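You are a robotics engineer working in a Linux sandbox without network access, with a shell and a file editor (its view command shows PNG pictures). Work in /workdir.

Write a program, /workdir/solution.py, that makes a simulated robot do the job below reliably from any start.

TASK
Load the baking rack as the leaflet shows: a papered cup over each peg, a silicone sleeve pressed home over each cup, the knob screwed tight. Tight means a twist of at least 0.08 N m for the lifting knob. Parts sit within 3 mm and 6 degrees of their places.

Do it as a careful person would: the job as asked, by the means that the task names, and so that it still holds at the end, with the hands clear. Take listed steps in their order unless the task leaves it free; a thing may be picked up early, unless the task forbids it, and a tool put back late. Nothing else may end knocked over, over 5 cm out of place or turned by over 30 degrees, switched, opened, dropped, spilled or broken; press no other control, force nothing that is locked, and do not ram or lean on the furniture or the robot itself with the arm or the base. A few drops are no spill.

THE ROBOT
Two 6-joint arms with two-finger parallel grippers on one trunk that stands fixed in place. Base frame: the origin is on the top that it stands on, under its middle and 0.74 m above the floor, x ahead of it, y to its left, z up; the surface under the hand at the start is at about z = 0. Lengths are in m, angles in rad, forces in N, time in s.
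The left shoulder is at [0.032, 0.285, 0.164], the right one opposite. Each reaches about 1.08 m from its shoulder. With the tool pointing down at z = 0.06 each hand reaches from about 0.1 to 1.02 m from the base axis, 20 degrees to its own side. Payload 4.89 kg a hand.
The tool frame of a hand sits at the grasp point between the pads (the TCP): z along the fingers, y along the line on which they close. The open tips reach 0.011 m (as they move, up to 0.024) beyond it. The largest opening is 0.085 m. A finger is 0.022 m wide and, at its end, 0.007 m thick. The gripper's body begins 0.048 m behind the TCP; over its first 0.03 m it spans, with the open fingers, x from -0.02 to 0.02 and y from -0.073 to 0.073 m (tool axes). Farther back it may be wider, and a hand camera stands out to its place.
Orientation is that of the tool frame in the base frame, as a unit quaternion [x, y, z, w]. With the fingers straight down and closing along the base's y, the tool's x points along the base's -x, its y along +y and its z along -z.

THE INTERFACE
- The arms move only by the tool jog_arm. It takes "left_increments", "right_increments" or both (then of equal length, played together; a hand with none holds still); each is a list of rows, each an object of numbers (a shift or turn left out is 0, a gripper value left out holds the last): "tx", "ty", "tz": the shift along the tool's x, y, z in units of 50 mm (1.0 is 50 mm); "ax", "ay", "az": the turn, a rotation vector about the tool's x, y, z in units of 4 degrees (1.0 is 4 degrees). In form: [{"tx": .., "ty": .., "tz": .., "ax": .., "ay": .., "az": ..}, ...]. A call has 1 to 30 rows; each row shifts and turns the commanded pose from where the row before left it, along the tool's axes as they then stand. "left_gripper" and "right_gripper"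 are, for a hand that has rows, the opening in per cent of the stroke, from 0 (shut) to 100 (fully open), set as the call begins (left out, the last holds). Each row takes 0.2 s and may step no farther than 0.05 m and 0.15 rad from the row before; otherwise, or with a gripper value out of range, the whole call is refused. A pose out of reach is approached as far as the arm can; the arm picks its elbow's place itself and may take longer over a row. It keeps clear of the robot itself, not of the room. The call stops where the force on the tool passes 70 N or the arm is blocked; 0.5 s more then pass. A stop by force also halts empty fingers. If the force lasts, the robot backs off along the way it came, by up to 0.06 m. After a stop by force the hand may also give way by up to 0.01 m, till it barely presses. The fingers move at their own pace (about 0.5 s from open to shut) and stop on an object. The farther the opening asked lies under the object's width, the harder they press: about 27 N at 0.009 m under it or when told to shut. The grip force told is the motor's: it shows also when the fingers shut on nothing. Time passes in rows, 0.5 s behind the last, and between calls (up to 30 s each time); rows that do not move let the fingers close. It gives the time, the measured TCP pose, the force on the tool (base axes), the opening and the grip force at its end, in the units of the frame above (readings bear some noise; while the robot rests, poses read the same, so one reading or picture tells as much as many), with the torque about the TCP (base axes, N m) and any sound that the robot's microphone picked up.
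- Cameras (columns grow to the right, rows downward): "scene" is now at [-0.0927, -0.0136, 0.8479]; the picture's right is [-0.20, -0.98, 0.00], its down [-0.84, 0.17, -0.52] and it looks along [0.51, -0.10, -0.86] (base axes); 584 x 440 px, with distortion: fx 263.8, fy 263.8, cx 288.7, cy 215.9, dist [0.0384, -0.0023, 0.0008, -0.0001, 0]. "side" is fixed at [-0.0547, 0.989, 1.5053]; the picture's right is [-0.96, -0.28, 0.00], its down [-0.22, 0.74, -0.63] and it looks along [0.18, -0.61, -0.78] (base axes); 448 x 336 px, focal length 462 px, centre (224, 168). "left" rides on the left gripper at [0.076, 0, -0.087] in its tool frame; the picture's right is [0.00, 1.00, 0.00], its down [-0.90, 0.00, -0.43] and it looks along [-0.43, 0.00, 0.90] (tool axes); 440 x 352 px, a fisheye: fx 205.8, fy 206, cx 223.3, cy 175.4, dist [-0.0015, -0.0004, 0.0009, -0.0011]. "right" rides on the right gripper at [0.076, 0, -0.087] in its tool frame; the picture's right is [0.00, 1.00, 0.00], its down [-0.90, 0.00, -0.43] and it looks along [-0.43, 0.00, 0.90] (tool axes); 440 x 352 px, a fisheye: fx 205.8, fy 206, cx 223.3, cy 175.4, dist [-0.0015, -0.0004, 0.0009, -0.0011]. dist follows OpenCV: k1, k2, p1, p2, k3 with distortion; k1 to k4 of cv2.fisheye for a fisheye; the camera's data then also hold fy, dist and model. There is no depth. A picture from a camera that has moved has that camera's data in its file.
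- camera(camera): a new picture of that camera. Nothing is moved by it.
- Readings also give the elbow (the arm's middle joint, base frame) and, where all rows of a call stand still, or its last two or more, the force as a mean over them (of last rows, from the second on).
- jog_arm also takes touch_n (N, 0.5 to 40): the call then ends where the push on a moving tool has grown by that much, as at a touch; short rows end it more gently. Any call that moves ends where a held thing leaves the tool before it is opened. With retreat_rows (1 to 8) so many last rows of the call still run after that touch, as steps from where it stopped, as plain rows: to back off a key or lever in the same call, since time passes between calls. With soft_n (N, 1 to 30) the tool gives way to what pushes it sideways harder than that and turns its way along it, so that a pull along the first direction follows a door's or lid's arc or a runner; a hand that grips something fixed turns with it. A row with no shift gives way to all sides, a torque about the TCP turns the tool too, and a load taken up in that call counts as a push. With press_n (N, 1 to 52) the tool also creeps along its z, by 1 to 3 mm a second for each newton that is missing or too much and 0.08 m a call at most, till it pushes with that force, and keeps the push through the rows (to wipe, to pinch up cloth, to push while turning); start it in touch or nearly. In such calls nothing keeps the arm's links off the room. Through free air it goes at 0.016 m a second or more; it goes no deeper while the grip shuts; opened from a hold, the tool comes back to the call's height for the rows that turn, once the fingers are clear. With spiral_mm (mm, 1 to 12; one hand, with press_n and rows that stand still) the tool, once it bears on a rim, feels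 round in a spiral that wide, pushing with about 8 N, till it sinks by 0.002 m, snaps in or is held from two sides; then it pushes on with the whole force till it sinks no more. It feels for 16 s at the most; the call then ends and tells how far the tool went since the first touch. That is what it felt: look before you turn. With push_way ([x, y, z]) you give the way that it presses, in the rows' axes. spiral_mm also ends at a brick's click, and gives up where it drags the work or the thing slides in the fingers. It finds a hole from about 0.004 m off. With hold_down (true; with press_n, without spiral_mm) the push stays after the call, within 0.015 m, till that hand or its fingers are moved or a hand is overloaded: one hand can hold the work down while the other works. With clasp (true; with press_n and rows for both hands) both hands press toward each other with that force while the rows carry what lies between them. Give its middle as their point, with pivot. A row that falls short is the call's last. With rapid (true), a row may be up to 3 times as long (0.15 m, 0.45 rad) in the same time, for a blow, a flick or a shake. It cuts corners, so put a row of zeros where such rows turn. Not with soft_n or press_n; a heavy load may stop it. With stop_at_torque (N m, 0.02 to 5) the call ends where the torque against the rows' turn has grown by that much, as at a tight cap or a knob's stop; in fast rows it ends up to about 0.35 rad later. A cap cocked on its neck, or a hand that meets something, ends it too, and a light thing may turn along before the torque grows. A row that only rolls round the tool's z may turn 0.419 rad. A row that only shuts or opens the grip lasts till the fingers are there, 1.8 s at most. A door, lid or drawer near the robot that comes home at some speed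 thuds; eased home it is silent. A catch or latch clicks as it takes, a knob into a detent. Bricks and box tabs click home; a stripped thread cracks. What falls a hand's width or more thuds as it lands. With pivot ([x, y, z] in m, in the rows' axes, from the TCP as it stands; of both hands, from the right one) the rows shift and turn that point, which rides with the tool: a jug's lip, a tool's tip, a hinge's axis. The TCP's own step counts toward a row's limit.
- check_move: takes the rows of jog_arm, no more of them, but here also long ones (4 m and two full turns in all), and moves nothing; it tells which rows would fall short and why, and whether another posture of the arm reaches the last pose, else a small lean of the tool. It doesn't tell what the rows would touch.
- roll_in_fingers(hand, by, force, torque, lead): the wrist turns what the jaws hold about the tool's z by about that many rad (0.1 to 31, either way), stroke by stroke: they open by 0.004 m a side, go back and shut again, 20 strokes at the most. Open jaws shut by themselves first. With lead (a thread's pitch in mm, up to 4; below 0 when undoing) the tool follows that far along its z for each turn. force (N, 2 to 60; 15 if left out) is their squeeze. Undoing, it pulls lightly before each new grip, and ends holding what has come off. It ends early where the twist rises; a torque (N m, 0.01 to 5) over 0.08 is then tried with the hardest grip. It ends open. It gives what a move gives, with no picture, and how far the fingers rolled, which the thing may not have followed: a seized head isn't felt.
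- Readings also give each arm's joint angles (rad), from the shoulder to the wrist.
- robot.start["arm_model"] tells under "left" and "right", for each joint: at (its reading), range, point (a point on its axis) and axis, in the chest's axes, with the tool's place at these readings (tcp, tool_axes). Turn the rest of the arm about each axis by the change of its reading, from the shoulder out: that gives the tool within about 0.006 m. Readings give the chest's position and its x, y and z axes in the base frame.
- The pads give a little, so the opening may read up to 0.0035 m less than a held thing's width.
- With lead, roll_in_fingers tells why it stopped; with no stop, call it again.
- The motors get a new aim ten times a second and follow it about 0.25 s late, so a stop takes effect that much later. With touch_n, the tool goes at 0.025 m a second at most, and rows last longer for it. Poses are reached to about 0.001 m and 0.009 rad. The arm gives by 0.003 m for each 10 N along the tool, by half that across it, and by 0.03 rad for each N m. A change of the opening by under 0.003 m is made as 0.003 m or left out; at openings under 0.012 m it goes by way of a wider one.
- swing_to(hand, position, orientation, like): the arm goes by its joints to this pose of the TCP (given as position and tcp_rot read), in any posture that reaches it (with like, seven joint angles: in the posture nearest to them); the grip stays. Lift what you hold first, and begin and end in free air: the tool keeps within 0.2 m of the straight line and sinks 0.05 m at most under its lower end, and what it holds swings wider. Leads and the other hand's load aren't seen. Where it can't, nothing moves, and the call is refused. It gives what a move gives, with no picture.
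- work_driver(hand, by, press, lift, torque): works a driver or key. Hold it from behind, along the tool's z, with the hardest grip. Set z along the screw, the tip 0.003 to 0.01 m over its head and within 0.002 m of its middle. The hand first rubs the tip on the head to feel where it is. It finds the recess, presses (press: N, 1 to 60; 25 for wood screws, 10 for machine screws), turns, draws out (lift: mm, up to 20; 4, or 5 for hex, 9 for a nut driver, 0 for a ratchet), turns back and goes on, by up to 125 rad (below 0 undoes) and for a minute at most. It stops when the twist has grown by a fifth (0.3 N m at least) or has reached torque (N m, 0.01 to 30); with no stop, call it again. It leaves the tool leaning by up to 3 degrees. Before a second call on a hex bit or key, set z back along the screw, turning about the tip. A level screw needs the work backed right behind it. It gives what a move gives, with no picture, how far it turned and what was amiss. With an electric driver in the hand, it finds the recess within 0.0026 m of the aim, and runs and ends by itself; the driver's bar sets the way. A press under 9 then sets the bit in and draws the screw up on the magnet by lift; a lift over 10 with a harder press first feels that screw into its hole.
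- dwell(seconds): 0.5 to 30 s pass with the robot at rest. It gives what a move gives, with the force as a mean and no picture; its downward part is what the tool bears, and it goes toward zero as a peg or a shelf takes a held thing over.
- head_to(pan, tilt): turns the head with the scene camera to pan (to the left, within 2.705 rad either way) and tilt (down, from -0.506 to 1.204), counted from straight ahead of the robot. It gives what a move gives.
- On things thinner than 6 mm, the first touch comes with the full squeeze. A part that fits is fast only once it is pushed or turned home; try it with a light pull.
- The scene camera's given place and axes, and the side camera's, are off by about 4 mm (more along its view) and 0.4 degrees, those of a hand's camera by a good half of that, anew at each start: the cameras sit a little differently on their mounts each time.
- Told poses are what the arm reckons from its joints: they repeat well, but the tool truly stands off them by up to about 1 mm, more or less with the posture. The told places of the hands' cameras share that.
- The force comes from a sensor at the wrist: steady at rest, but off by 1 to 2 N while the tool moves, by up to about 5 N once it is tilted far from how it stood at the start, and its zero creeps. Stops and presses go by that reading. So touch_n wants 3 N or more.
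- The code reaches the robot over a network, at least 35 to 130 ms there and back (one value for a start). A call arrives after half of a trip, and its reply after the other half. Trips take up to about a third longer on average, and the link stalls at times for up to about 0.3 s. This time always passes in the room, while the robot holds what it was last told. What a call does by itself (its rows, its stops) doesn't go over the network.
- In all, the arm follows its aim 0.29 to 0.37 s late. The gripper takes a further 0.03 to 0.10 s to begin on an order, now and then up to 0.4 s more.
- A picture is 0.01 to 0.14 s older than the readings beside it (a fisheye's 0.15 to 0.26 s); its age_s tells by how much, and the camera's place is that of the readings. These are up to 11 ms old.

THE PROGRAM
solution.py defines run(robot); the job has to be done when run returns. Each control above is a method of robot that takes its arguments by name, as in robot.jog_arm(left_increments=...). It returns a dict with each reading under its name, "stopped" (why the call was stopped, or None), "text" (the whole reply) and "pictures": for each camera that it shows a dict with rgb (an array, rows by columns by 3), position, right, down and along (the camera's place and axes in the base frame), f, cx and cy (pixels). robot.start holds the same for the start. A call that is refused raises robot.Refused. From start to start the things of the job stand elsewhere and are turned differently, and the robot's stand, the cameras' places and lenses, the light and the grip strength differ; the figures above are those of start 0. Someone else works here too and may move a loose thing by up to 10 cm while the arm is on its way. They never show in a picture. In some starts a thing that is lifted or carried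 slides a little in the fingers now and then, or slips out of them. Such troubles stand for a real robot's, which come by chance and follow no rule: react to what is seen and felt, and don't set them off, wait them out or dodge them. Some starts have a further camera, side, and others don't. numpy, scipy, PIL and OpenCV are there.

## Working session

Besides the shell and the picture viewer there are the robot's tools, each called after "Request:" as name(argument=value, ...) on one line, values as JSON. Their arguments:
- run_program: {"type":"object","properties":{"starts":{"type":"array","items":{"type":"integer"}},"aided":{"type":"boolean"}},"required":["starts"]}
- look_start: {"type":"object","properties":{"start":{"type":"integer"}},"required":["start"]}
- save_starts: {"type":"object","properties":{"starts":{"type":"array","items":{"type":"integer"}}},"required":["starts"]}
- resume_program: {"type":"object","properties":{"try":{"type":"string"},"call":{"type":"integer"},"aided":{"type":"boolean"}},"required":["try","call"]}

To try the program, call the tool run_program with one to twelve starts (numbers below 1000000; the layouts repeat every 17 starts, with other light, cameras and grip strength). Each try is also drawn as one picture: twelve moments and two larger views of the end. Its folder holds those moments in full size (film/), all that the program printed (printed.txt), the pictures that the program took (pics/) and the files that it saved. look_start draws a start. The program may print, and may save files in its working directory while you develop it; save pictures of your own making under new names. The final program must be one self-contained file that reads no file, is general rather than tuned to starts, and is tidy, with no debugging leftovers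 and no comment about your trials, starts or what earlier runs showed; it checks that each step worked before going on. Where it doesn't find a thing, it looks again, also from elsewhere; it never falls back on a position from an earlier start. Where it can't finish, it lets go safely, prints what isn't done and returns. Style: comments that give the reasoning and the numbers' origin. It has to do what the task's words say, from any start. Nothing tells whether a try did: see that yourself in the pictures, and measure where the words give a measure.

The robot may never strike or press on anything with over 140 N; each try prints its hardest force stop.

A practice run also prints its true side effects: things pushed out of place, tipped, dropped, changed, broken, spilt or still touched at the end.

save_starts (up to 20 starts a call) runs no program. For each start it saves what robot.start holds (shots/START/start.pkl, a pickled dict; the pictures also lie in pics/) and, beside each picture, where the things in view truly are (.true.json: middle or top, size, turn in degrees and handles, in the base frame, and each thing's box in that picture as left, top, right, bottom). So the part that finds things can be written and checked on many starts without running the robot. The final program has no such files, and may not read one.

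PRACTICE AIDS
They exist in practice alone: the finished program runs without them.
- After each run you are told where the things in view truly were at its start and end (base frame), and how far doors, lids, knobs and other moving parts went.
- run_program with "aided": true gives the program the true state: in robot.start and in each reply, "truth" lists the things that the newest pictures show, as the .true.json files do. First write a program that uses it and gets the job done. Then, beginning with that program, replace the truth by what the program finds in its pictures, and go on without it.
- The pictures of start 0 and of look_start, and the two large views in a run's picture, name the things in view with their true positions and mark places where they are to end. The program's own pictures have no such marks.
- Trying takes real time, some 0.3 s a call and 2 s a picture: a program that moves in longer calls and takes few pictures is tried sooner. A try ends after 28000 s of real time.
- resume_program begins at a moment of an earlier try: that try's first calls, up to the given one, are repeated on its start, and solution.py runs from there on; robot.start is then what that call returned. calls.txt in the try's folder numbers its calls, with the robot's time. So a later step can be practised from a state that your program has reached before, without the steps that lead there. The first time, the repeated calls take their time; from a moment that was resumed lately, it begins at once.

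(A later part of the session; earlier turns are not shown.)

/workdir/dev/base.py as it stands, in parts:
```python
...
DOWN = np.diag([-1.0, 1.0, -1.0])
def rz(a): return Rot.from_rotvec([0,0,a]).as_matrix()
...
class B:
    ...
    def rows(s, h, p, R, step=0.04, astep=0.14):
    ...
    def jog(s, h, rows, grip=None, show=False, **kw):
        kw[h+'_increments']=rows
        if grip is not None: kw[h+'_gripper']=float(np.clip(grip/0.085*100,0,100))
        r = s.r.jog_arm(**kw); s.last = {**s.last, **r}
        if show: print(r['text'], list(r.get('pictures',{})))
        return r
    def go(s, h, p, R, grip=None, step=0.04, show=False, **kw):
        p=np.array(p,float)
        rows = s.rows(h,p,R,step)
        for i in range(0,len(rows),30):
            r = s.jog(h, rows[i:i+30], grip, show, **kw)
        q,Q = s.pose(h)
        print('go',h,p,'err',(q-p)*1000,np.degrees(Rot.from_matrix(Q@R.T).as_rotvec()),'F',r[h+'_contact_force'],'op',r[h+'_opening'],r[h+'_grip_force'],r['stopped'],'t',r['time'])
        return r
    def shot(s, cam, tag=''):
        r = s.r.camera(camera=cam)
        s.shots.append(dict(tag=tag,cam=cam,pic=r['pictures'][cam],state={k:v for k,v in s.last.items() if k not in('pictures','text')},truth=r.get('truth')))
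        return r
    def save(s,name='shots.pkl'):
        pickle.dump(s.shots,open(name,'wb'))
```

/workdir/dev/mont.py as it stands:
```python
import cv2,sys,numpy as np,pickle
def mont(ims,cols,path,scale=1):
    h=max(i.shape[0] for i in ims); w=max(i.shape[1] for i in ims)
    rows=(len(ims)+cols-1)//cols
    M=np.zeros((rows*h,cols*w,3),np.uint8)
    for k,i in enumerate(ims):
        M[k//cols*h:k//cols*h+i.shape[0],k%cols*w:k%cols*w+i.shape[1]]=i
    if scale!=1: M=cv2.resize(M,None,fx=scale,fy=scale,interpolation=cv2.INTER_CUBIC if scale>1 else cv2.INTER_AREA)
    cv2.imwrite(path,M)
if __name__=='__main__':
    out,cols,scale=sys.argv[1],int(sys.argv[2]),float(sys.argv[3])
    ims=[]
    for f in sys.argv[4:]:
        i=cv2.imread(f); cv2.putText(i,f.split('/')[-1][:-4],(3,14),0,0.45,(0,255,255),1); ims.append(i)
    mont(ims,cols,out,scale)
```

View /workdir/v/a.png

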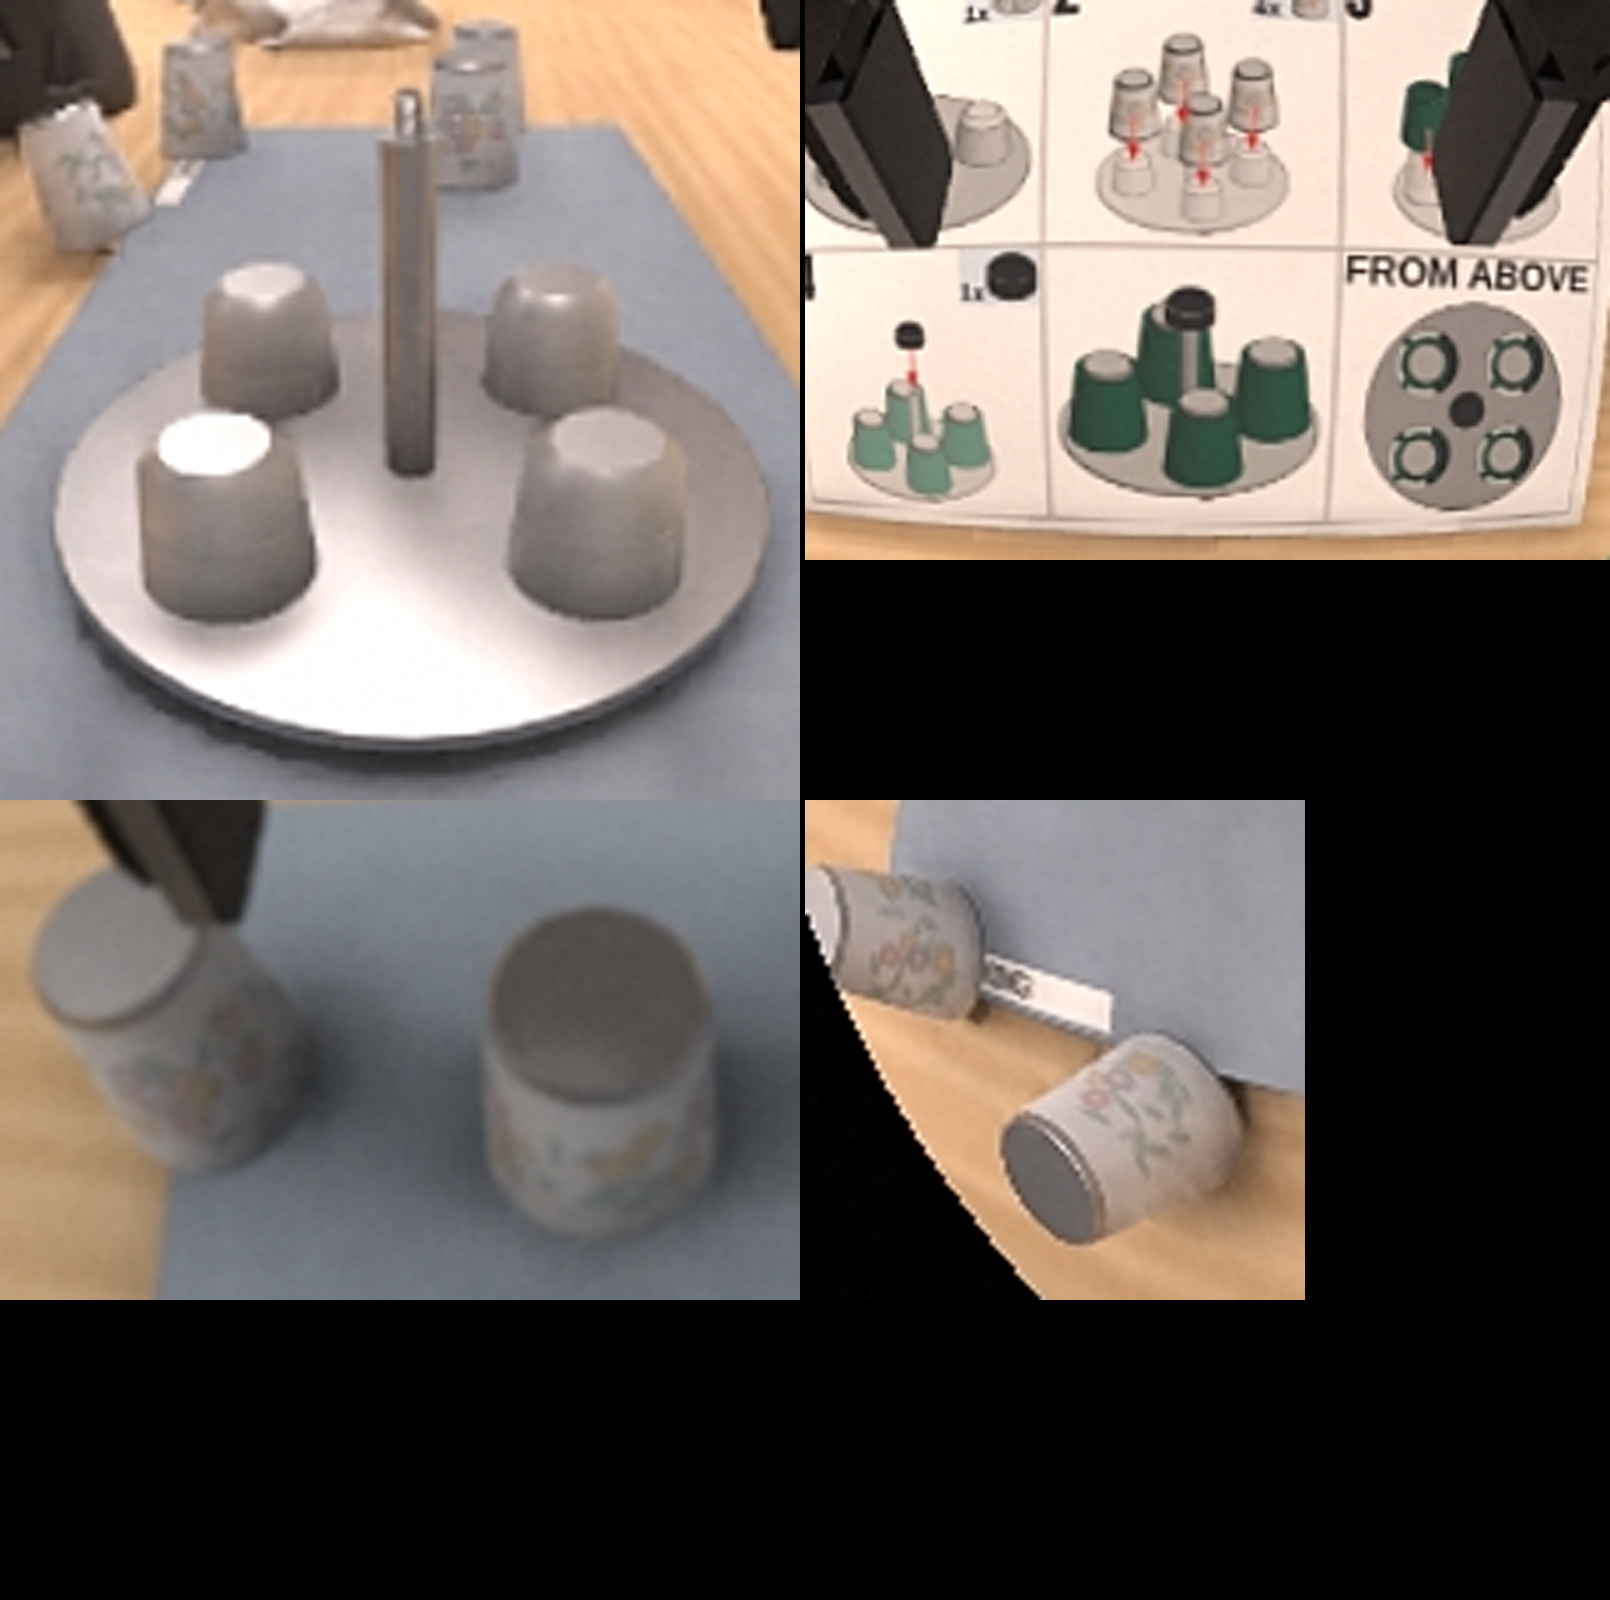

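```bash
cd /workdir; cat > dev/meas.py <<'EOF'
import numpy as np, cv2, pickle, sys
from scipy.spatial.transform import Rotation as Rot
from scipy.optimize import least_squares
from scipy.ndimage import map_coordinates
sys.path.insert(0,'/workdir/dev')
from mont import mont
np.set_printoptions(precision=4, suppress=True, linewidth=160)
def cam(pic,d=np.zeros(6)):
    A=np.stack([pic['right'],pic['down'],pic['along']],1); u,_,v=np.linalg.svd(A); A=u@v
    return pic['position']+A@d[:3], A@Rot.from_rotvec(d[3:]).as_matrix()
def proj(pic,P,d=np.zeros(6)):
    c,A=cam(pic,d); q=(P-c)@A
    r=np.hypot(q[:,0],q[:,1])+1e-12; t=np.arctan2(r,q[:,2]); k=pic['dist']
    t=t*(1+k[0]*t**2+k[1]*t**4+k[2]*t**6+k[3]*t**8)
    return np.stack([pic['cx']+pic['f']*t*q[:,0]/r,pic['cy']+pic['fy']*t*q[:,1]/r],1)
def circle(c,r,z,eye,half=0,n=40):
    a0=np.arctan2(eye[1]-c[1],eye[0]-c[0])
    a=a0+(np.linspace(0,2*np.pi,n,endpoint=False) if not half else np.linspace(-half,half,n))
    P=np.stack([c[0]+r*np.cos(a),c[1]+r*np.sin(a),np.full(n,z)],1)
    return P,np.stack([-np.sin(a),np.cos(a),0*a],1)
def sides(c,r0,z0,r1,z1,eye,n=8):
    e=eye[:2]-c[:2]; D=np.hypot(*e); a0=np.arctan2(e[1],e[0]); s=(r1-r0)/(z1-z0)
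    b=np.arccos(np.clip((r0+s*(eye[2]-z0))/D,-1,1))
    Ps=[];Ts=[]
    for a in (a0+b,a0-b):
        u=np.array([np.cos(a),np.sin(a),0]); p0=np.array([c[0],c[1],z0])+r0*u; p1=np.array([c[0],c[1],z1])+r1*u
        t=np.linspace(.1,.9,n)[:,None]; Ps.append(p0+t*(p1-p0)); Ts.append(np.tile((p1-p0)/np.linalg.norm(p1-p0),(n,1)))
    return np.vstack(Ps),np.vstack(Ts)
def fit(pics,model,par,free,reach=(4,3,2,1.5),calib=True,d0=None):
    names=list(free); x=np.r_[[par[k] for k in names],np.zeros(6) if d0 is None else d0]
    imgs=[cv2.GaussianBlur(p['rgb'].astype(np.float32),(0,0),0.6) for p in pics]
    def geo(x,p):
        q={**par,**dict(zip(names,x))}; d=x[-6:]
        parts=model(q,cam(p,d)[0]); P=np.vstack([a for a,b in parts]); T=np.vstack([b for a,b in parts])
        u=proj(p,P,d); return u,proj(p,P+1e-4*T,d)-u
    for R in reach:
        obs=[]
        for p,im in zip(pics,imgs):
            u,t=geo(x,p); n=np.stack([-t[:,1],t[:,0]],1); n/=np.linalg.norm(n,axis=1)[:,None]+1e-12
            s=np.arange(-R-.5,R+.51,0.25); S=u[:,None]+s[None,:,None]*n[:,None]
            prof=np.stack([map_coordinates(im[...,k],[S[...,1],S[...,0]],order=3,mode='nearest') for k in range(3)],-1)
            g=np.linalg.norm(prof[:,4:]-prof[:,:-4],axis=2); k=g.argmax(1); w=np.minimum(g.max(1)/15,1)*((k>0)&(k<g.shape[1]-1))
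            obs.append((u+s[2:-2][k][:,None]*n,n,w))
        def res(x):
            r=[((geo(x,p)[0]-e)*n).sum(1)*w for p,(e,n,w) in zip(pics,obs)]
            return np.r_[np.concatenate(r),(x[-6:]-(0 if d0 is None else d0))/np.r_[[.002]*3,[.004]*3]*(0.5 if calib else 300)]
        so=least_squares(res,x,loss='cauchy',f_scale=0.4,x_scale=1e-3); x=so.x
    print({k:round(v,5) for k,v in zip(names,x)},x[-6:],'med',np.median(np.abs(so.fun)))
    return {**par,**dict(zip(names,x))},x[-6:],[geo(x,p)[0] for p in pics]
def draw(p,u,s=5,pad=8):
    lo=np.maximum(u.min(0).astype(int)-pad,0); hi=u.max(0).astype(int)+pad
    im=cv2.resize(p['rgb'][lo[1]:hi[1],lo[0]:hi[0],::-1],None,fx=s,fy=s,interpolation=cv2.INTER_CUBIC)
    for q in (u-lo+.5)*s-.5: cv2.circle(im,(int(round(q[0])),int(round(q[1]))),1,(0,0,255),-1)
    return im
if __name__=='__main__':
    S=pickle.load(open('runs/002_start0/shots.pkl','rb'))
    pics=[s['pic'] for s in S if s['tag'] in('rack','rackside','over')]
    def rack(q,eye):
        c=np.array([q['x'],q['y']]); out=[circle(c,q['R'],q['zp'],eye,0,90)]
        for k in range(4):
            a=q['yaw']+np.pi/4+k*np.pi/2; p=c+q['pr']*np.array([np.cos(a),np.sin(a)])
            out+=[circle(p,q['rt'],q['zt'],eye,0,20),circle(p,q['rb'],q['zp'],eye,1.3,14),sides(p,q['rb'],q['zp'],q['rs'],q['zs'],eye,5)]
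        out+=[sides(c,q['rp'],q['zp'],q['rp'],0.1,eye,14),circle(c,q['rp'],q['zp'],eye,1.2,5),circle(c,0.003,q['ztop'],eye,0,8),circle(c,q['rp'],q['zsh'],eye,0,10)]
        return out
    par=dict(x=.31,y=0,yaw=0,R=.085,zp=.021,pr=.052,rt=.012,zt=.052,rb=.019,rs=.0165,zs=.045,rp=.006,ztop=.111,zsh=.102)
    q,d,U=fit(pics,rack,par,[k for k in par if k not in('zs',)],reach=(5,4,3,2,1.5,1.5))
    mont([draw(p,u,4) for p,u in list(zip(pics,U))[1:]],3,'v/a.png')
    def sl(q,eye):
        c=np.array([q['x'],q['y']])
        return [circle(c,q['rt'],q['zt'],eye,0,40),circle(c,q['ri'],q['zt'],eye,0,40),circle(c,q['rb'],q['zb'],eye,1.3,20),sides(c,q['rb'],q['zb'],q['rt'],q['zt'],eye,10)]
    pics=[s['pic'] for s in S if s['tag'] in('sleeve','over')]+[S[1]['pic']]
    par=dict(x=.24,y=-.15,rt=.021,ri=.018,zt=.062,rb=.026,zb=.011)
    q,_,U=fit(pics,sl,par,['x','y','rt','ri','zt','rb'],calib=False,d0=d,reach=(3,2,1.5,1.2))
    ims=[draw(p,u,5) for p,u in zip(pics,U)]
    def cup(q,eye):
        c=np.array([q['x'],q['y']])
        return [circle(c,q['rt'],q['zt'],eye,0,40),circle(c,q['rb'],q['zb'],eye,1.3,20),sides(c,q['rb'],q['zb'],q['rt'],q['zt'],eye,10)]
    pics=[s['pic'] for s in S if s['tag'] in('cup',)]
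    par=dict(x=.337,y=.241,rt=.017,zt=.066,rb=.0225,zb=.011)
    q,_,U=fit(pics,cup,par,['x','y','rt','rb'],calib=True,reach=(4,3,2,1.5))
    ims+=[draw(p,u,5) for p,u in zip(pics,U)]
    mont(ims,4,'v/b.png')
EOF
python3 dev/meas.py
```

```text
{'x': np.float64(0.31049), 'y': np.float64(-0.00048), 'yaw': np.float64(-0.00475), 'R': np.float64(0.08334), 'zp': np.float64(0.02101), 'pr': np.float64(0.05315), 'rt': np.float64(0.01102), 'zt': np.float64(0.05181), 'rb': np.float64(0.01838), 'rs': np.float64(0.01602), 'rp': np.float64(0.00578), 'ztop': np.float64(0.11008), 'zsh': np.float64(0.10071)} [ 0.001   0.0015  0.0057 -0.0031 -0.0048  0.008 ] med 0.24648906943570226
{'x': np.float64(0.24081), 'y': np.float64(-0.15009), 'rt': np.float64(0.01826), 'ri': np.float64(0.01821), 'zt': np.float64(0.06283), 'rb': np.float64(0.02643)} [ 0.001   0.0015  0.0057 -0.0031 -0.0048  0.008 ] med 0.1792731291942274
{'x': np.float64(0.33105), 'y': np.float64(0.24243), 'rt': np.float64(0.01618), 'rb': np.float64(0.0222)} [ 0.      0.     -0.      0.0212  0.0044  0.0006] med 0.21652466872612403
```

View /workdir/v/a.png

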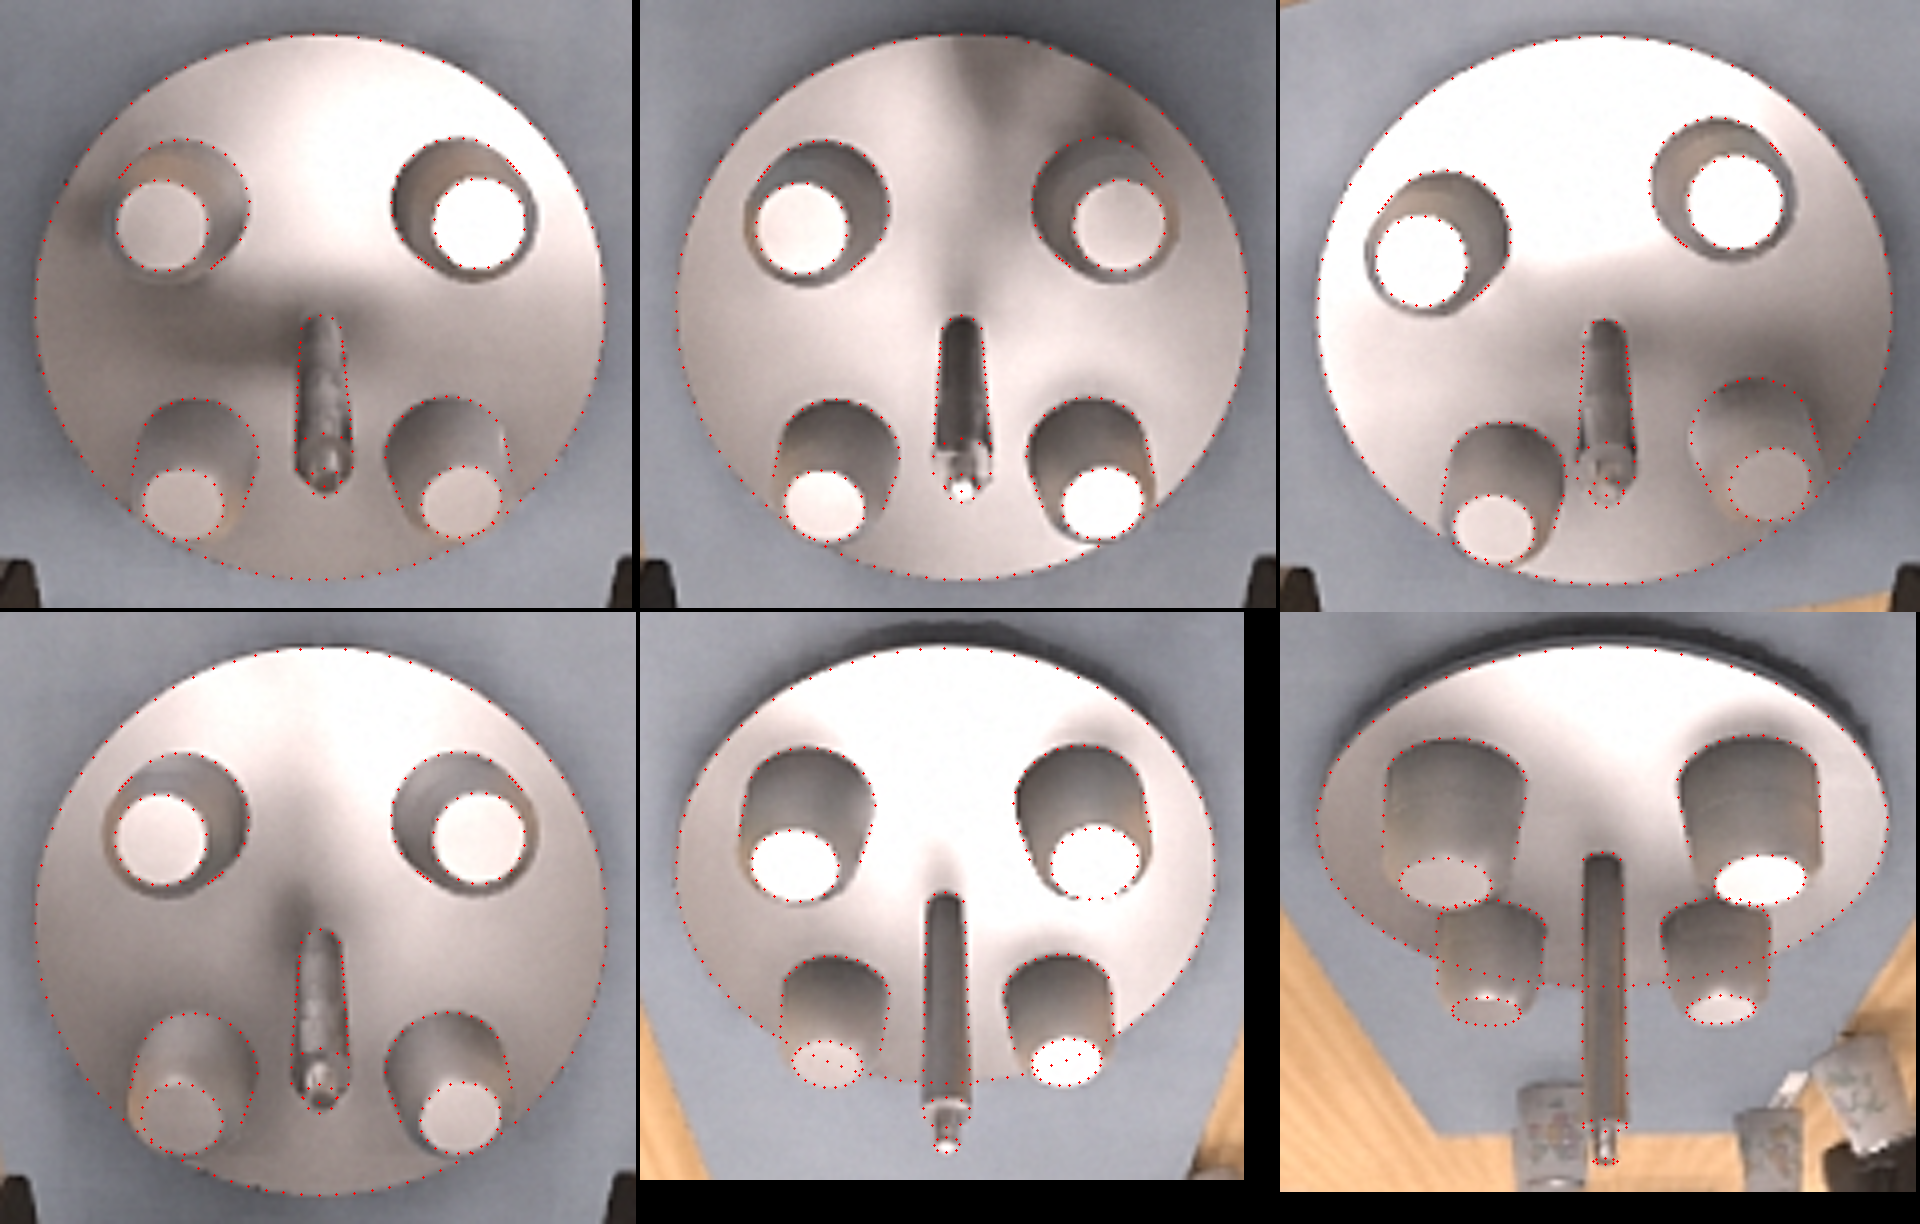

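```bash
cd /workdir; cat dev/base.py > solution.py; cat >> solution.py <<'EOF'
def tr(b,r,names=('cup','sleeve','knob','rack')):
    for t in r.get('truth',[]):
        if any(t['name'].endswith(n) for n in names) and np.hypot(t['centre'][0]-.31,t['centre'][1])<0.1: print('   T',t)
def run(robot):
    b=B(robot)
    b.go('right',[0.42,-0.35,0.32],DOWN)
    r=robot.check_move(right_increments=b.rows('right',np.array([0.231,-0.347,0.03]),DOWN,1,3)); print(r)
    r=robot.check_move(right_increments=b.rows('right',np.array([0.3,-0.2,0.03]),DOWN,1,3)); print(r)
    b.go('left',[0.38,0.147,0.25],DOWN)
    b.go('left',[0.38,0.147,0.12],DOWN,0.065); b.shot('left','pre')
    b.go('left',[0.38,0.147,0.060],DOWN)
    b.jog('left',[{}],0.0); print(b.last['left_opening'],b.last['left_grip_force'])
    b.go('left',[0.38,0.147,0.15],DOWN); r=b.shot('left','heldcup'); print([t for t in r['truth'] if 'cup' in t['name']])
    a=0.0382; R=rz(np.pi/4)@DOWN
    b.go('left',[0.31+a,a,0.15],R); b.shot('left','heldcup')
    b.go('left',[0.31+a,a,0.085],R)
    b.go('left',[0.31+a,a,0.06],R,step=0.002,touch_n=5,show=False)
    tr(b,b.shot('left','seated'))
    b.jog('left',[{}],0.055)
    b.go('left',[0.31+a,a,0.17],R); tr(b,b.shot('left','placed'))
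    b.go('left',[0.42,0.35,0.3],DOWN)
    h='right'
    b.go(h,[0.278,-0.202,0.12],DOWN,0.07); b.shot(h,'pre')
    b.go(h,[0.278,-0.202,0.060],DOWN)
    b.jog(h,[{}],0.0); print(b.last[h+'_opening'],b.last[h+'_grip_force'])
    b.go(h,[0.278,-0.202,0.18],DOWN); r=b.shot(h,'heldsleeve'); print([t for t in r['truth'] if 'sleeve' in t['name']])
    b.go(h,[0.31+a,a,0.18],R); b.shot(h,'heldsleeve')
    b.go(h,[0.31+a,a,0.10],R)
    for z in np.arange(0.096,0.058,-0.003):
        r=b.go(h,[0.31+a,a,z],R)
        if 'sound' in r['text']: print(r['text'])
        if r[h+'_contact_force'][2]>3: tr(b,b.shot(h,'press'))
        if abs(r[h+'_contact_force'][2])>35: break
    b.jog(h,[{}],0.06)
    b.go(h,[0.31+a,a,0.17],R); tr(b,b.shot(h,'placed'))
    k=[0.342,-0.136]
    b.go(h,k+[0.17],DOWN)
    b.go(h,k+[0.08],DOWN,0.06); b.shot(h,'knob')
    b.go(h,k+[0.038],DOWN); b.shot(h,'knob')
    b.jog(h,[{}],0.0); print(b.last[h+'_opening'],b.last[h+'_grip_force'])
    b.go(h,k+[0.17],DOWN); r=b.shot(h,'heldknob'); print([t for t in r['truth'] if 'knob' in t['name']])
    b.go(h,[0.31,0,0.15],DOWN); b.shot(h,'heldknob')
    b.go(h,[0.31,0,0.12],DOWN,step=0.002,touch_n=4)
    tr(b,b.shot(h,'touch'))
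    r=b.jog(h,[{}]*3,press_n=8,spiral_mm=4,show=True)
    tr(b,b.shot(h,'spiral'))
    for i in range(3):
        r=robot.roll_in_fingers(hand=h,by=25,force=20,torque=0.12,lead=1.0); b.last.update(r); print(r['text'][:100],'...',r['text'][-400:],r[h+'_position'],r[h+'_torque'],r[h+'_contact_force'],r['stopped'])
        tr(b,b.shot(h,'rolled'))
        if r['stopped']: break
    b.go(h,[0.31,0,0.2],DOWN,0.06); tr(b,b.shot(h,'end'))
    b.save()
EOF
```

```text
(no output)
```

Request:
run_program(starts=[4], aided=true)

```text
start 4: the program ran to its end; ended at 226 s after 60 calls; force stops 2, the hardest at 70 N; side effects: none; picture: runs/003_start4/film.png
truly, at the start (base frame, m): papered shot cup middle [0.38, 0.147, 0.039], turned -105.0 degrees; papered shot cup middle [0.421, 0.225, 0.039], turned -174.0 degrees; papered shot cup middle [0.327, 0.366, 0.019], turned 167.0 degrees; papered shot cup middle [0.35, 0.26, 0.039], turned -3.0 degrees; silicone sleeve middle [0.278, -0.202, 0.037], turned -97.0 degrees; silicone sleeve middle [0.411, -0.248, 0.037], turned -163.0 degrees; silicone sleeve middle [0.17, -0.232, 0.031], turned 70.0 degrees; silicone sleeve middle [0.167, -0.092, 0.031], turned -54.0 degrees; lifting knob middle [0.342, -0.136, 0.022], turned -123.0 degrees; baking rack leaflet middle [0.613, 0.031, 0.133], turned -88.0 degrees; baking rack middle [0.31, 0.0, 0.061], turned -90.0 degrees; baking work board middle [0.31, 0.0, 0.006], turned -90.0 degrees
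truly, at the end (base frame, m): papered shot cup middle [0.343, 0.036, 0.048], turned -64.0 degrees; papered shot cup middle [0.421, 0.225, 0.039], turned -174.0 degrees; papered shot cup middle [0.327, 0.366, 0.019], turned 167.0 degrees; papered shot cup middle [0.35, 0.26, 0.039], turned -3.0 degrees; silicone sleeve middle [0.343, 0.037, 0.048], turned -64.0 degrees; silicone sleeve middle [0.411, -0.248, 0.037], turned -163.0 degrees; silicone sleeve middle [0.17, -0.232, 0.031], turned 70.0 degrees; silicone sleeve middle [0.167, -0.092, 0.031], turned -54.0 degrees; lifting knob middle [0.304, 0.0, 0.112], turned -119.0 degrees; baking rack middle [0.304, 0.0, 0.061], turned -94.0 degrees; baking work board middle [0.31, 0.0, 0.006], turned -90.0 degrees; baking rack leaflet middle [0.613, 0.031, 0.133], turned -88.0 degrees
shot cup', 'centre': [0.339, 0.041, 0.048], 'size': [0.045, 0.045, 0.055], 'yaw': -57.0, 'tilt': 0, 'foot_top_z': [0.021, 0.076]}
   T {'name': 'silicone sleeve', 'centre': [0.339, 0.041, 0.048], 'size': [0.052, 0.052, 0.051], 'yaw': -57.0, 'tilt': 0, 'foot_top_z': [0.022, 0.073]}
   T {'name': 'lifting knob', 'centre': [0.304, 0.0, 0.112], 'size': [0.032, 0.032, 0.021], 'yaw': 123.0, 'tilt': 0, 'foot_top_z': [0.102, 0.123]}
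   T {'name': 'baking rack', 'centre': [0.304, 0.0, 0.061], 'size': [0.17, 0.17, 0.1], 'yaw': -87.0, 'tilt': 0, 'foot_top_z': [0.011, 0.111]}
time: 223.0
left_position: [0.421, 0.3497, 0.2989]
left_tcp_rot: [0.0, 1.0, -0.001, -0.001]
left_con ... ng: 0.0475
right_grip_force: 0.0
right_joint angles: [0.766, 0.091, 0.0, 2.072, 2.171, 1.574, -0.374]
right_elbow: [0.083, -0.3878, 0.5871]
chest position: [0.0, -0.0, 0.1639]
chest axes: [[1.0, 0.0, 0.0], [0.0, 1.0, 0.0], [0.0, 0.0, 1.0]]
head pan, tilt: [0.22, 1.091]
stops so far: 2, the hardest at 70 N
fingers rolled: 4.049
strokes: 4
stopped: the twist at the wrist rose to the torque asked for [0.3034, -0.001, 0.1277] [0.07, -0.08, 0.01] [-0.5, -0.4, -0.8] the twist at the wrist rose to the torque asked for
   T {'name': 'papered shot cup', 'centre': [0.343, 0.036, 0.048], 'size': [0.045, 0.045, 0.055], 'yaw': -64.0, 'tilt': 0, 'foot_top_z': [0.021, 0.076]}
   T {'name': 'silicone sleeve', 'centre': [0.343, 0.037, 0.048], 'size': [0.052, 0.052, 0.051], 'yaw': -64.0, 'tilt': 0, 'foot_top_z': [0.022, 0.073]}
   T {'name': 'lifting knob', 'centre': [0.304, 0.0, 0.112], 'size': [0.032, 0.032, 0.021], 'yaw': -119.0, 'tilt': 0, 'foot_top_z': [0.101, 0.122]}
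   T {'name': 'baking rack', 'centre': [0.304, 0.0, 0.061], 'size': [0.17, 0.17, 0.1], 'yaw': -94.0, 'tilt': 0, 'foot_top_z': [0.011, 0.111]}
go right [0.31 0.   0.2 ] err [0.1 0.1 0.2] [-0.1146  0.     -0.1146] F [0.1, -0.7, -0.6] op 0.0607 0.1 None t 225.7
   T {'name': 'papered shot cup', 'centre': [0.343, 0.036, 0.048], 'size': [0.045, 0.045, 0.055], 'yaw': -64.0, 'tilt': 0, 'foot_top_z': [0.021, 0.076]}
   T {'name': 'silicone sleeve', 'centre': [0.343, 0.037, 0.048], 'size': [0.052, 0.052, 0.051], 'yaw': -64.0, 'tilt': 0, 'foot_top_z': [0.022, 0.073]}
   T {'name': 'lifting knob', 'centre': [0.304, 0.0, 0.112], 'size': [0.032, 0.032, 0.021], 'yaw': -119.0, 'tilt': 0, 'foot_top_z': [0.101, 0.122]}
   T {'name': 'baking rack', 'centre': [0.304, 0.0, 0.061], 'size': [0.17, 0.17, 0.1], 'yaw': -94.0, 'tilt': 0, 'foot_top_z': [0.011, 0.111]}
```

```bash
cd /workdir; grep -v -E "^(left_|chest|head|right_(joint|elbow|tcp))" runs/003_start4/printed.txt | sed -e "s/'size': \[[^]]*\], //g; s/'name': //g; s/'foot_top_z'/z/g; s/'centre': //g" | cut -c1-420 | head -130
```

```text
go right [ 0.42 -0.35  0.32] err [-0.3  0.8 -0.2] [ 0.2292 -0.1146  0.    ] F [-0.6, 0.5, -1.5] op 0.0851 0.0 None t 1.5
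{'stopped': None, 'text': "right hand would fall short: row 1 (row 1: the arm would meet the robot's body; short by 0.068 m and 0.0 rad; no clear posture reaches the last pose from here; it does with the tool turned by [-0.192, 0.192, 0.0] rad about the base axes)", 'right hand would fall short': "row 1 (row 1: the arm would meet the robot's body; short by 0.068 m and 0.0 rad; no clear posture reaches the last pose f
{'stopped': None, 'text': 'every row is in reach', 'every row is in reach': '', 'truth': [{'papered shot cup', [0.38, 0.147, 0.039], 'yaw': -105.0, 'tilt': 0, z: [0.011, 0.066]}, {'papered shot cup', [0.421, 0.225, 0.039], 'yaw': -174.0, 'tilt': 0, z: [0.011, 0.066]}, {'papered shot cup', [0.327, 0.366, 0.019], 'yaw': 167.0, 'tilt': 96, z: [-0.015, 0.053]}, {'papered shot cup', [0.35, 0.26, 0.039], 'yaw': -3.0, 'tilt
go left [0.38  0.147 0.25 ] err [-0.3  0.3 -0.2] [ 0.1146 -0.2292  0.    ] F [0.5, -0.1, 0.9] op 0.0851 0.0 None t 3.2
go left [0.38  0.147 0.12 ] err [-0.2 -0.3  0.3] [-0.3438  0.2292  0.    ] F [0.1, 0.7, 0.3] op 0.0653 0.0 None t 4.7
go left [0.38  0.147 0.06 ] err [-0.2  0.6 -0.4] [0.2292 0.2292 0.    ] F [0.1, -0.4, 1.1] op 0.0653 0.0 None t 5.8
0.0383 42.5
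go left [0.38  0.147 0.15 ] err [-0.3 -0.4  0.8] [ 0.     -0.1146  0.    ] F [0.5, -0.1, -0.8] op 0.0383 42.8 None t 8.8
[{'papered shot cup', [0.38, 0.147, 0.129], 'yaw': -104.0, 'tilt': 0, z: [0.102, 0.157]}, {'papered shot cup', [0.421, 0.225, 0.039], 'yaw': -174.0, 'tilt': 0, z: [0.011, 0.066]}, {'papered shot cup', [0.327, 0.366, 0.019], 'yaw': 167.0, 'tilt': 96, z: [-0.015, 0.053]}, {'papered shot cup', [0.35, 0.26, 0.039], 'yaw': -3.0, 'tilt': 0, z: [0.011, 0.066]}]
go left [0.3482 0.0382 0.15  ] err [ 0.  -1.  -0.5] [-0.1679 -0.1936 -0.0776] F [0.4, 0.4, 0.0] op 0.0383 42.5 None t 10.8
go left [0.3482 0.0382 0.085 ] err [-0.1  0.6  0.3] [-0.1059 -0.0439 -0.0776] F [0.2, 0.3, 0.4] op 0.0383 42.4 None t 11.9
go left [0.3482 0.0382 0.06  ] err [0.  0.4 9.3] [ 0.062   0.1497 -0.0776] F [0.5, 0.2, 1.0] op 0.0383 42.4 stopped in row 11 (left hand): the force on the tool changed by as much as was asked; the commanded pose now lies on the row's line, as far along as the tool got t 14.8
   T {'papered shot cup', [0.348, 0.039, 0.048], 'yaw': -59.0, 'tilt': 0, z: [0.021, 0.076]}
   T {'baking rack', [0.31, 0.0, 0.061], 'yaw': -90.0, 'tilt': 0, z: [0.011, 0.111]}
go left [0.3482 0.0382 0.17  ] err [0.1 0.  0.5] [ 0.1936 -0.1679 -0.0776] F [0.2, 0.3, -0.6] op 0.0551 0.1 None t 17.2
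   T {'papered shot cup', [0.348, 0.039, 0.048], 'yaw': -59.0, 'tilt': 0, z: [0.021, 0.076]}
   T {'baking rack', [0.31, 0.0, 0.061], 'yaw': -90.0, 'tilt': 0, z: [0.011, 0.111]}
go left [0.42 0.35 0.3 ] err [ 0.8 -0.2 -1.1] [-0.3438  0.1146 -0.1146] F [0.3, 0.7, 0.5] op 0.0551 0.2 None t 19.7
go right [ 0.278 -0.202  0.12 ] err [-0.9  0.2  0.4] [-0.1146 -0.1146  0.    ] F [0.2, -0.2, -0.9] op 0.07 0.0 None t 22.0
go right [ 0.278 -0.202  0.06 ] err [-0.1  0.3 -0.5] [0.     0.1146 0.    ] F [-0.2, -0.5, -0.2] op 0.07 0.1 None t 23.1
0.0211 39.3
go right [ 0.278 -0.202  0.18 ] err [ 0.4 -0.8 -1.9] [0. 0. 0.] F [0.1, 0.0, -1.0] op 0.0211 40.1 None t 26.5
[{'silicone sleeve', [0.278, -0.203, 0.153], 'yaw': -99.0, 'tilt': 2, z: [0.127, 0.18]}, {'silicone sleeve', [0.411, -0.248, 0.037], 'yaw': -163.0, 'tilt': 0, z: [0.011, 0.062]}, {'silicone sleeve', [0.17, -0.232, 0.031], 'yaw': 70.0, 'tilt': 14, z: [-0.002, 0.064]}, {'silicone sleeve', [0.167, -0.092, 0.031], 'yaw': -54.0, 'tilt': 13, z: [-0.002, 0.064]}]
go right [0.3482 0.0382 0.18  ] err [0.2 1.1 0.2] [0.0182 0.2555 0.0282] F [-0.4, -0.6, -2.0] op 0.0211 39.4 None t 28.8
go right [0.3482 0.0382 0.1   ] err [ 1.9  0.3 16.3] [ 0.1133 -0.5728  0.134 ] F [-0.6, -0.8, 2.4] op 0.0221 42.4 stopped in row 3 (right hand): the force on the tool passed its limit at 70 N (the readings are from after the stop); the commanded pose is now the measured one t 30.4
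go right [0.3482 0.0382 0.096 ] err [ 1.9  1.1 12.7] [ 0.3251 -0.4854  0.0282] F [-0.1, -1.6, 30.5] op 0.0228 43.0 None t 31.3
   T {'papered shot cup', [0.348, 0.039, 0.048], 'yaw': -61.0, 'tilt': 0, z: [0.02, 0.075]}
   T {'silicone sleeve', [0.349, 0.038, 0.101], 'yaw': -56.0, 'tilt': 0, z: [0.075, 0.126]}
   T {'baking rack', [0.31, 0.0, 0.061], 'yaw': -90.0, 'tilt': 0, z: [0.011, 0.111]}
go right [0.3482 0.0382 0.093 ] err [ 2.   1.  12.4] [ 0.2192 -0.5292  0.0282] F [-1.4, -0.2, 2.5] op 0.0228 42.3 stopped in row 1 (right hand): the force on the tool passed its limit at 70 N (the readings are from after the stop); the commanded pose is now the measured one t 32.2
go right [0.3482 0.0382 0.09  ] err [ 1.9  1.2 12.7] [ 0.2192 -0.5292  0.0282] F [-0.6, -4.0, 30.5] op 0.0231 42.7 None t 33.1
   T {'papered shot cup', [0.347, 0.039, 0.048], 'yaw': -61.0, 'tilt': 0, z: [0.02, 0.076]}
   T {'silicone sleeve', [0.349, 0.038, 0.101], 'yaw': -56.0, 'tilt': 0, z: [0.075, 0.126]}
   T {'baking rack', [0.31, 0.0, 0.061], 'yaw': -90.0, 'tilt': 0, z: [0.011, 0.111]}
go right [0.3482 0.0382 0.087 ] err [ 2.2  1.3 11.9] [ 0.6607 -0.0983  0.0282] F [1.6, -7.8, 59.5] op 0.0238 43.0 None t 34.0
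   T {'papered shot cup', [0.347, 0.039, 0.048], 'yaw': -61.0, 'tilt': 0, z: [0.02, 0.075]}
   T {'silicone sleeve', [0.348, 0.038, 0.101], 'yaw': -56.0, 'tilt': 0, z: [0.075, 0.126]}
   T {'baking rack', [0.31, 0.0, 0.061], 'yaw': -90.0, 'tilt': 0, z: [0.011, 0.111]}
go right [0.3482 0.0382 0.17  ] err [ -4.2  -1.4 -25.3] [-0.986   0.5838 -0.3332] F [-0.4, -0.6, -0.7] op 0.0604 0.0 None t 37.5
   T {'papered shot cup', [0.347, 0.039, 0.048], 'yaw': -61.0, 'tilt': 0, z: [0.021, 0.076]}
   T {'silicone sleeve', [0.347, 0.039, 0.048], 'yaw': -61.0, 'tilt': 0, z: [0.022, 0.073]}
   T {'baking rack', [0.31, 0.0, 0.061], 'yaw': -90.0, 'tilt': 0, z: [0.011, 0.111]}
go right [ 0.342 -0.136  0.17 ] err [0.5 0.3 0.4] [ 0.2292 -0.2292  0.1146] F [-0.3, -0.1, -0.5] op 0.0604 0.0 None t 39.5
go right [ 0.342 -0.136  0.08 ] err [-0.4 -0.9 -0.8] [-0.2292  0.      0.2292] F [0.1, -0.2, -0.9] op 0.0604 0.0 None t 40.7
go right [ 0.342 -0.136  0.038] err [0.3 0.4 0.3] [ 0.3438  0.2292 -0.3438] F [-0.7, 0.2, -0.7] op 0.0604 0.1 None t 41.9
0.032 42.6
go right [ 0.342 -0.136  0.17 ] err [-0.3  0.2  0.1] [-0.1146 -0.1146  0.2292] F [0.1, -0.3, -1.4] op 0.032 43.0 None t 45.1
[{'lifting knob', [0.342, -0.136, 0.154], 'yaw': -122.0, 'tilt': 1, z: [0.143, 0.165]}]
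go right [0.31 0.   0.15] err [ 0.1  1.  -0.6] [-0.1146 -0.2292  0.2292] F [0.0, -0.5, -0.7] op 0.032 42.9 None t 46.6
go right [0.31 0.   0.12] err [ 0.5  0.1 13.7] [-0.3438  0.2292 -0.2292] F [0.2, -0.3, -0.3] op 0.032 42.5 stopped in row 11 (right hand): the force on the tool changed by as much as was asked; the commanded pose now lies on the row's line, as far along as the tool got t 49.4
   T {'papered shot cup', [0.347, 0.039, 0.048], 'yaw': -61.0, 'tilt': 0, z: [0.021, 0.076]}
   T {'silicone sleeve', [0.347, 0.039, 0.048], 'yaw': -61.0, 'tilt': 0, z: [0.022, 0.073]}
   T {'lifting knob', [0.31, 0.0, 0.118], 'yaw': -123.0, 'tilt': 0, z: [0.107, 0.128]}
   T {'baking rack', [0.31, 0.0, 0.061], 'yaw': -90.0, 'tilt': 0, z: [0.011, 0.111]}
time: 58.1
right_position: [0.3063, 0.0006, 0.1337]
right_contact_force: [-0.4, -0.8, -0.6]
right_mean force: [1.03, 0.87, 6.66]
right_torque: [-0.02, 0.01, 0.01]
right_opening: 0.032
right_grip_force: 43.1
right joints allow a turn about the tool's z of: [2.269, -3.84]
the right tool went since the first touch: [-0.0041, 0.0004, -0.0002]
stops so far: 2, the hardest at 70 N
stopped in row 3 (right hand): it sank and bears again, or is held from two sides; the commanded pose is now the measured one []
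   T {'papered shot cup', [0.341, 0.041, 0.048], 'yaw': -58.0, 'tilt': 0, z: [0.021, 0.076]}
   T {'silicone sleeve', [0.341, 0.041, 0.048], 'yaw': -58.0, 'tilt': 0, z: [0.022, 0.073]}
   T {'lifting knob', [0.306, 0.001, 0.118], 'yaw': -124.0, 'tilt': 0, z: [0.107, 0.128]}
   T {'baking rack', [0.306, 0.001, 0.061], 'yaw': -87.0, 'tilt': 0, z: [0.011, 0.111]}
time: 124.0
right_torque: [-0.02, -0.09, -0.01]
right_opening: 0.0475
right_grip_force: 0.0
stops so far: 2, the hardest at 70 N
fingers rolled: 17.628
strokes: 7 [0.3049, -0.0002, 0.1304] [-0.02, -0.09, -0.01] [-0.6, 0.2, -0.4] None
   T {'papered shot cup', [0.34, 0.041, 0.048], 'yaw': -58.0, 'tilt': 0, z: [0.021, 0.076]}
   T {'silicone sleeve', [0.34, 0.041, 0.048], 'yaw': -58.0, 'tilt': 0, z: [0.022, 0.073]}
   T {'lifting knob', [0.305, 0.0, 0.115], 'yaw': -54.0, 'tilt': 0, z: [0.104, 0.125]}
   T {'baking rack', [0.305, 0.0, 0.061], 'yaw': -87.0, 'tilt': 0, z: [0.011, 0.111]}
time: 187.3
right_torque: [-0.02, -0.04, 0.0]
right_opening: 0.0475
right_grip_force: 0.0
stops so far: 2, the hardest at 70 N
fingers rolled: 15.708
strokes: 6 [0.3044, -0.0002, 0.128] [-0.02, -0.04, 0.0] [-0.2, 0.2, -1.1] None
   T {'papered shot cup', [0.339, 0.041, 0.048], 'yaw': -57.0, 'tilt': 0, z: [0.021, 0.076]}
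   T {'silicone sleeve', [0.339, 0.041, 0.048], 'yaw': -57.0, 'tilt': 0, z: [0.022, 0.073]}
   T {'lifting knob', [0.304, 0.0, 0.112], 'yaw': 123.0, 'tilt': 0, z: [0.102, 0.123]}
   T {'baking rack', [0.304, 0.0, 0.061], 'yaw': -87.0, 'tilt': 0, z: [0.011, 0.111]}
time: 223.0
right_grip_force: 0.0
stops so far: 2, the hardest at 70 N
fingers rolled: 4.049
strokes: 4
stopped: the twist at the wrist rose to the torque asked for [0.3034, -0.001, 0.1277] [0.07, -0.08, 0.01] [-0.5, -0.4, -0.8] the twist at the wrist rose to the torque asked for
   T {'papered shot cup', [0.343, 0.036, 0.048], 'yaw': -64.0, 'tilt': 0, z: [0.021, 0.076]}
   T {'silicone sleeve', [0.343, 0.037, 0.048], 'yaw': -64.0, 'tilt': 0, z: [0.022, 0.073]}
   T {'lifting knob', [0.304, 0.0, 0.112], 'yaw': -119.0, 'tilt': 0, z: [0.101, 0.122]}
   T {'baking rack', [0.304, 0.0, 0.061], 'yaw': -94.0, 'tilt': 0, z: [0.011, 0.111]}
go right [0.31 0.   0.2 ] err [0.1 0.1 0.2] [-0.1146  0.     -0.1146] F [0.1, -0.7, -0.6] op 0.0607 0.1 None t 225.7
   T {'papered shot cup', [0.343, 0.036, 0.048], 'yaw': -64.0, 'tilt': 0, z: [0.021, 0.076]}
   T {'silicone sleeve', [0.343, 0.037, 0.048], 'yaw': -64.0, 'tilt': 0, z: [0.022, 0.073]}
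   T {'lifting knob', [0.304, 0.0, 0.112], 'yaw': -119.0, 'tilt': 0, z: [0.101, 0.122]}
   T {'baking rack', [0.304, 0.0, 0.061], 'yaw': -94.0, 'tilt': 0, z: [0.011, 0.111]}
```

```bash
cd /workdir; cat >> dev/base.py <<'EOF'
def tr(b,r,names=('cup','sleeve','knob','rack'),at=(.31,0),rad=0.1):
    print('   T',[(t['name'].split()[-1],t['centre'],t['yaw'],t['tilt'],t['foot_top_z']) for t in r.get('truth',[]) if any(t['name'].endswith(n) for n in names) and np.hypot(t['centre'][0]-at[0],t['centre'][1]-at[1])<rad])
def extra(r):
    print('   X',{k:v for k,v in r.items() if not(k.startswith(('left_','right_','chest','head','left joints','right joints')) or k in('text','truth','pictures','time','stopped')) or 'mean' in k})
EOF
cat dev/base.py > solution.py; cat >> solution.py <<'EOF'
def run(robot):
    b=B(robot)
    b.last.update(robot.dwell(seconds=0.5))
    a=0.0382; R=rz(np.pi/4)@DOWN
    h='right'
    b.go(h,[0.278,-0.202,0.060],DOWN)
    for g in (0.052,0.049,0.046,0.043):
        r=b.jog(h,[{}],g); print(g,b.last[h+'_opening'],b.last[h+'_grip_force'])
    b.go(h,[0.278,-0.202,0.16],DOWN); r=b.shot(h,'heldsleeve'); tr(b,r,at=(.278,-.202),rad=.03)
    b.go(h,[0.31+a,a,0.16],R); b.shot(h,'heldsleeve')
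    b.go(h,[0.31+a,a,0.095],R,step=0.004,touch_n=6); tr(b,b.shot(h,'press'))
    for z in np.arange(0.088,0.058,-0.002):
        r=b.go(h,[0.31+a,a,z],R); extra(r)
        tr(b,b.shot(h,'press'))
        if abs(r[h+'_contact_force'][2])>35: break
    b.jog(h,[{}],0.056); tr(b,b.shot(h,'open'))
    b.go(h,[0.31+a,a,0.075],R); b.jog(h,[{}],0.041); print(b.last[h+'_opening'],b.last[h+'_grip_force'])
    b.go(h,[0.31+a,a,0.085],R); tr(b,b.shot(h,'pull'))
    b.go(h,[0.31+a,a,0.075],R); b.jog(h,[{}],0.056)
    b.go(h,[0.31+a,a,0.17],R); tr(b,b.shot(h,'placed'))
    b.save()
EOF
grep -n "" runs/003_start4/calls.txt | sed -n 18,26p
```

```text
18:18 17.2 s camera
19:19 19.7 s jog_arm
20:20 22.0 s jog_arm
21:21 22.0 s camera
22:22 23.1 s jog_arm
23:23 25.2 s jog_arm
24:24 26.5 s jog_arm
25:25 26.6 s camera
26:26 28.8 s jog_arm
```

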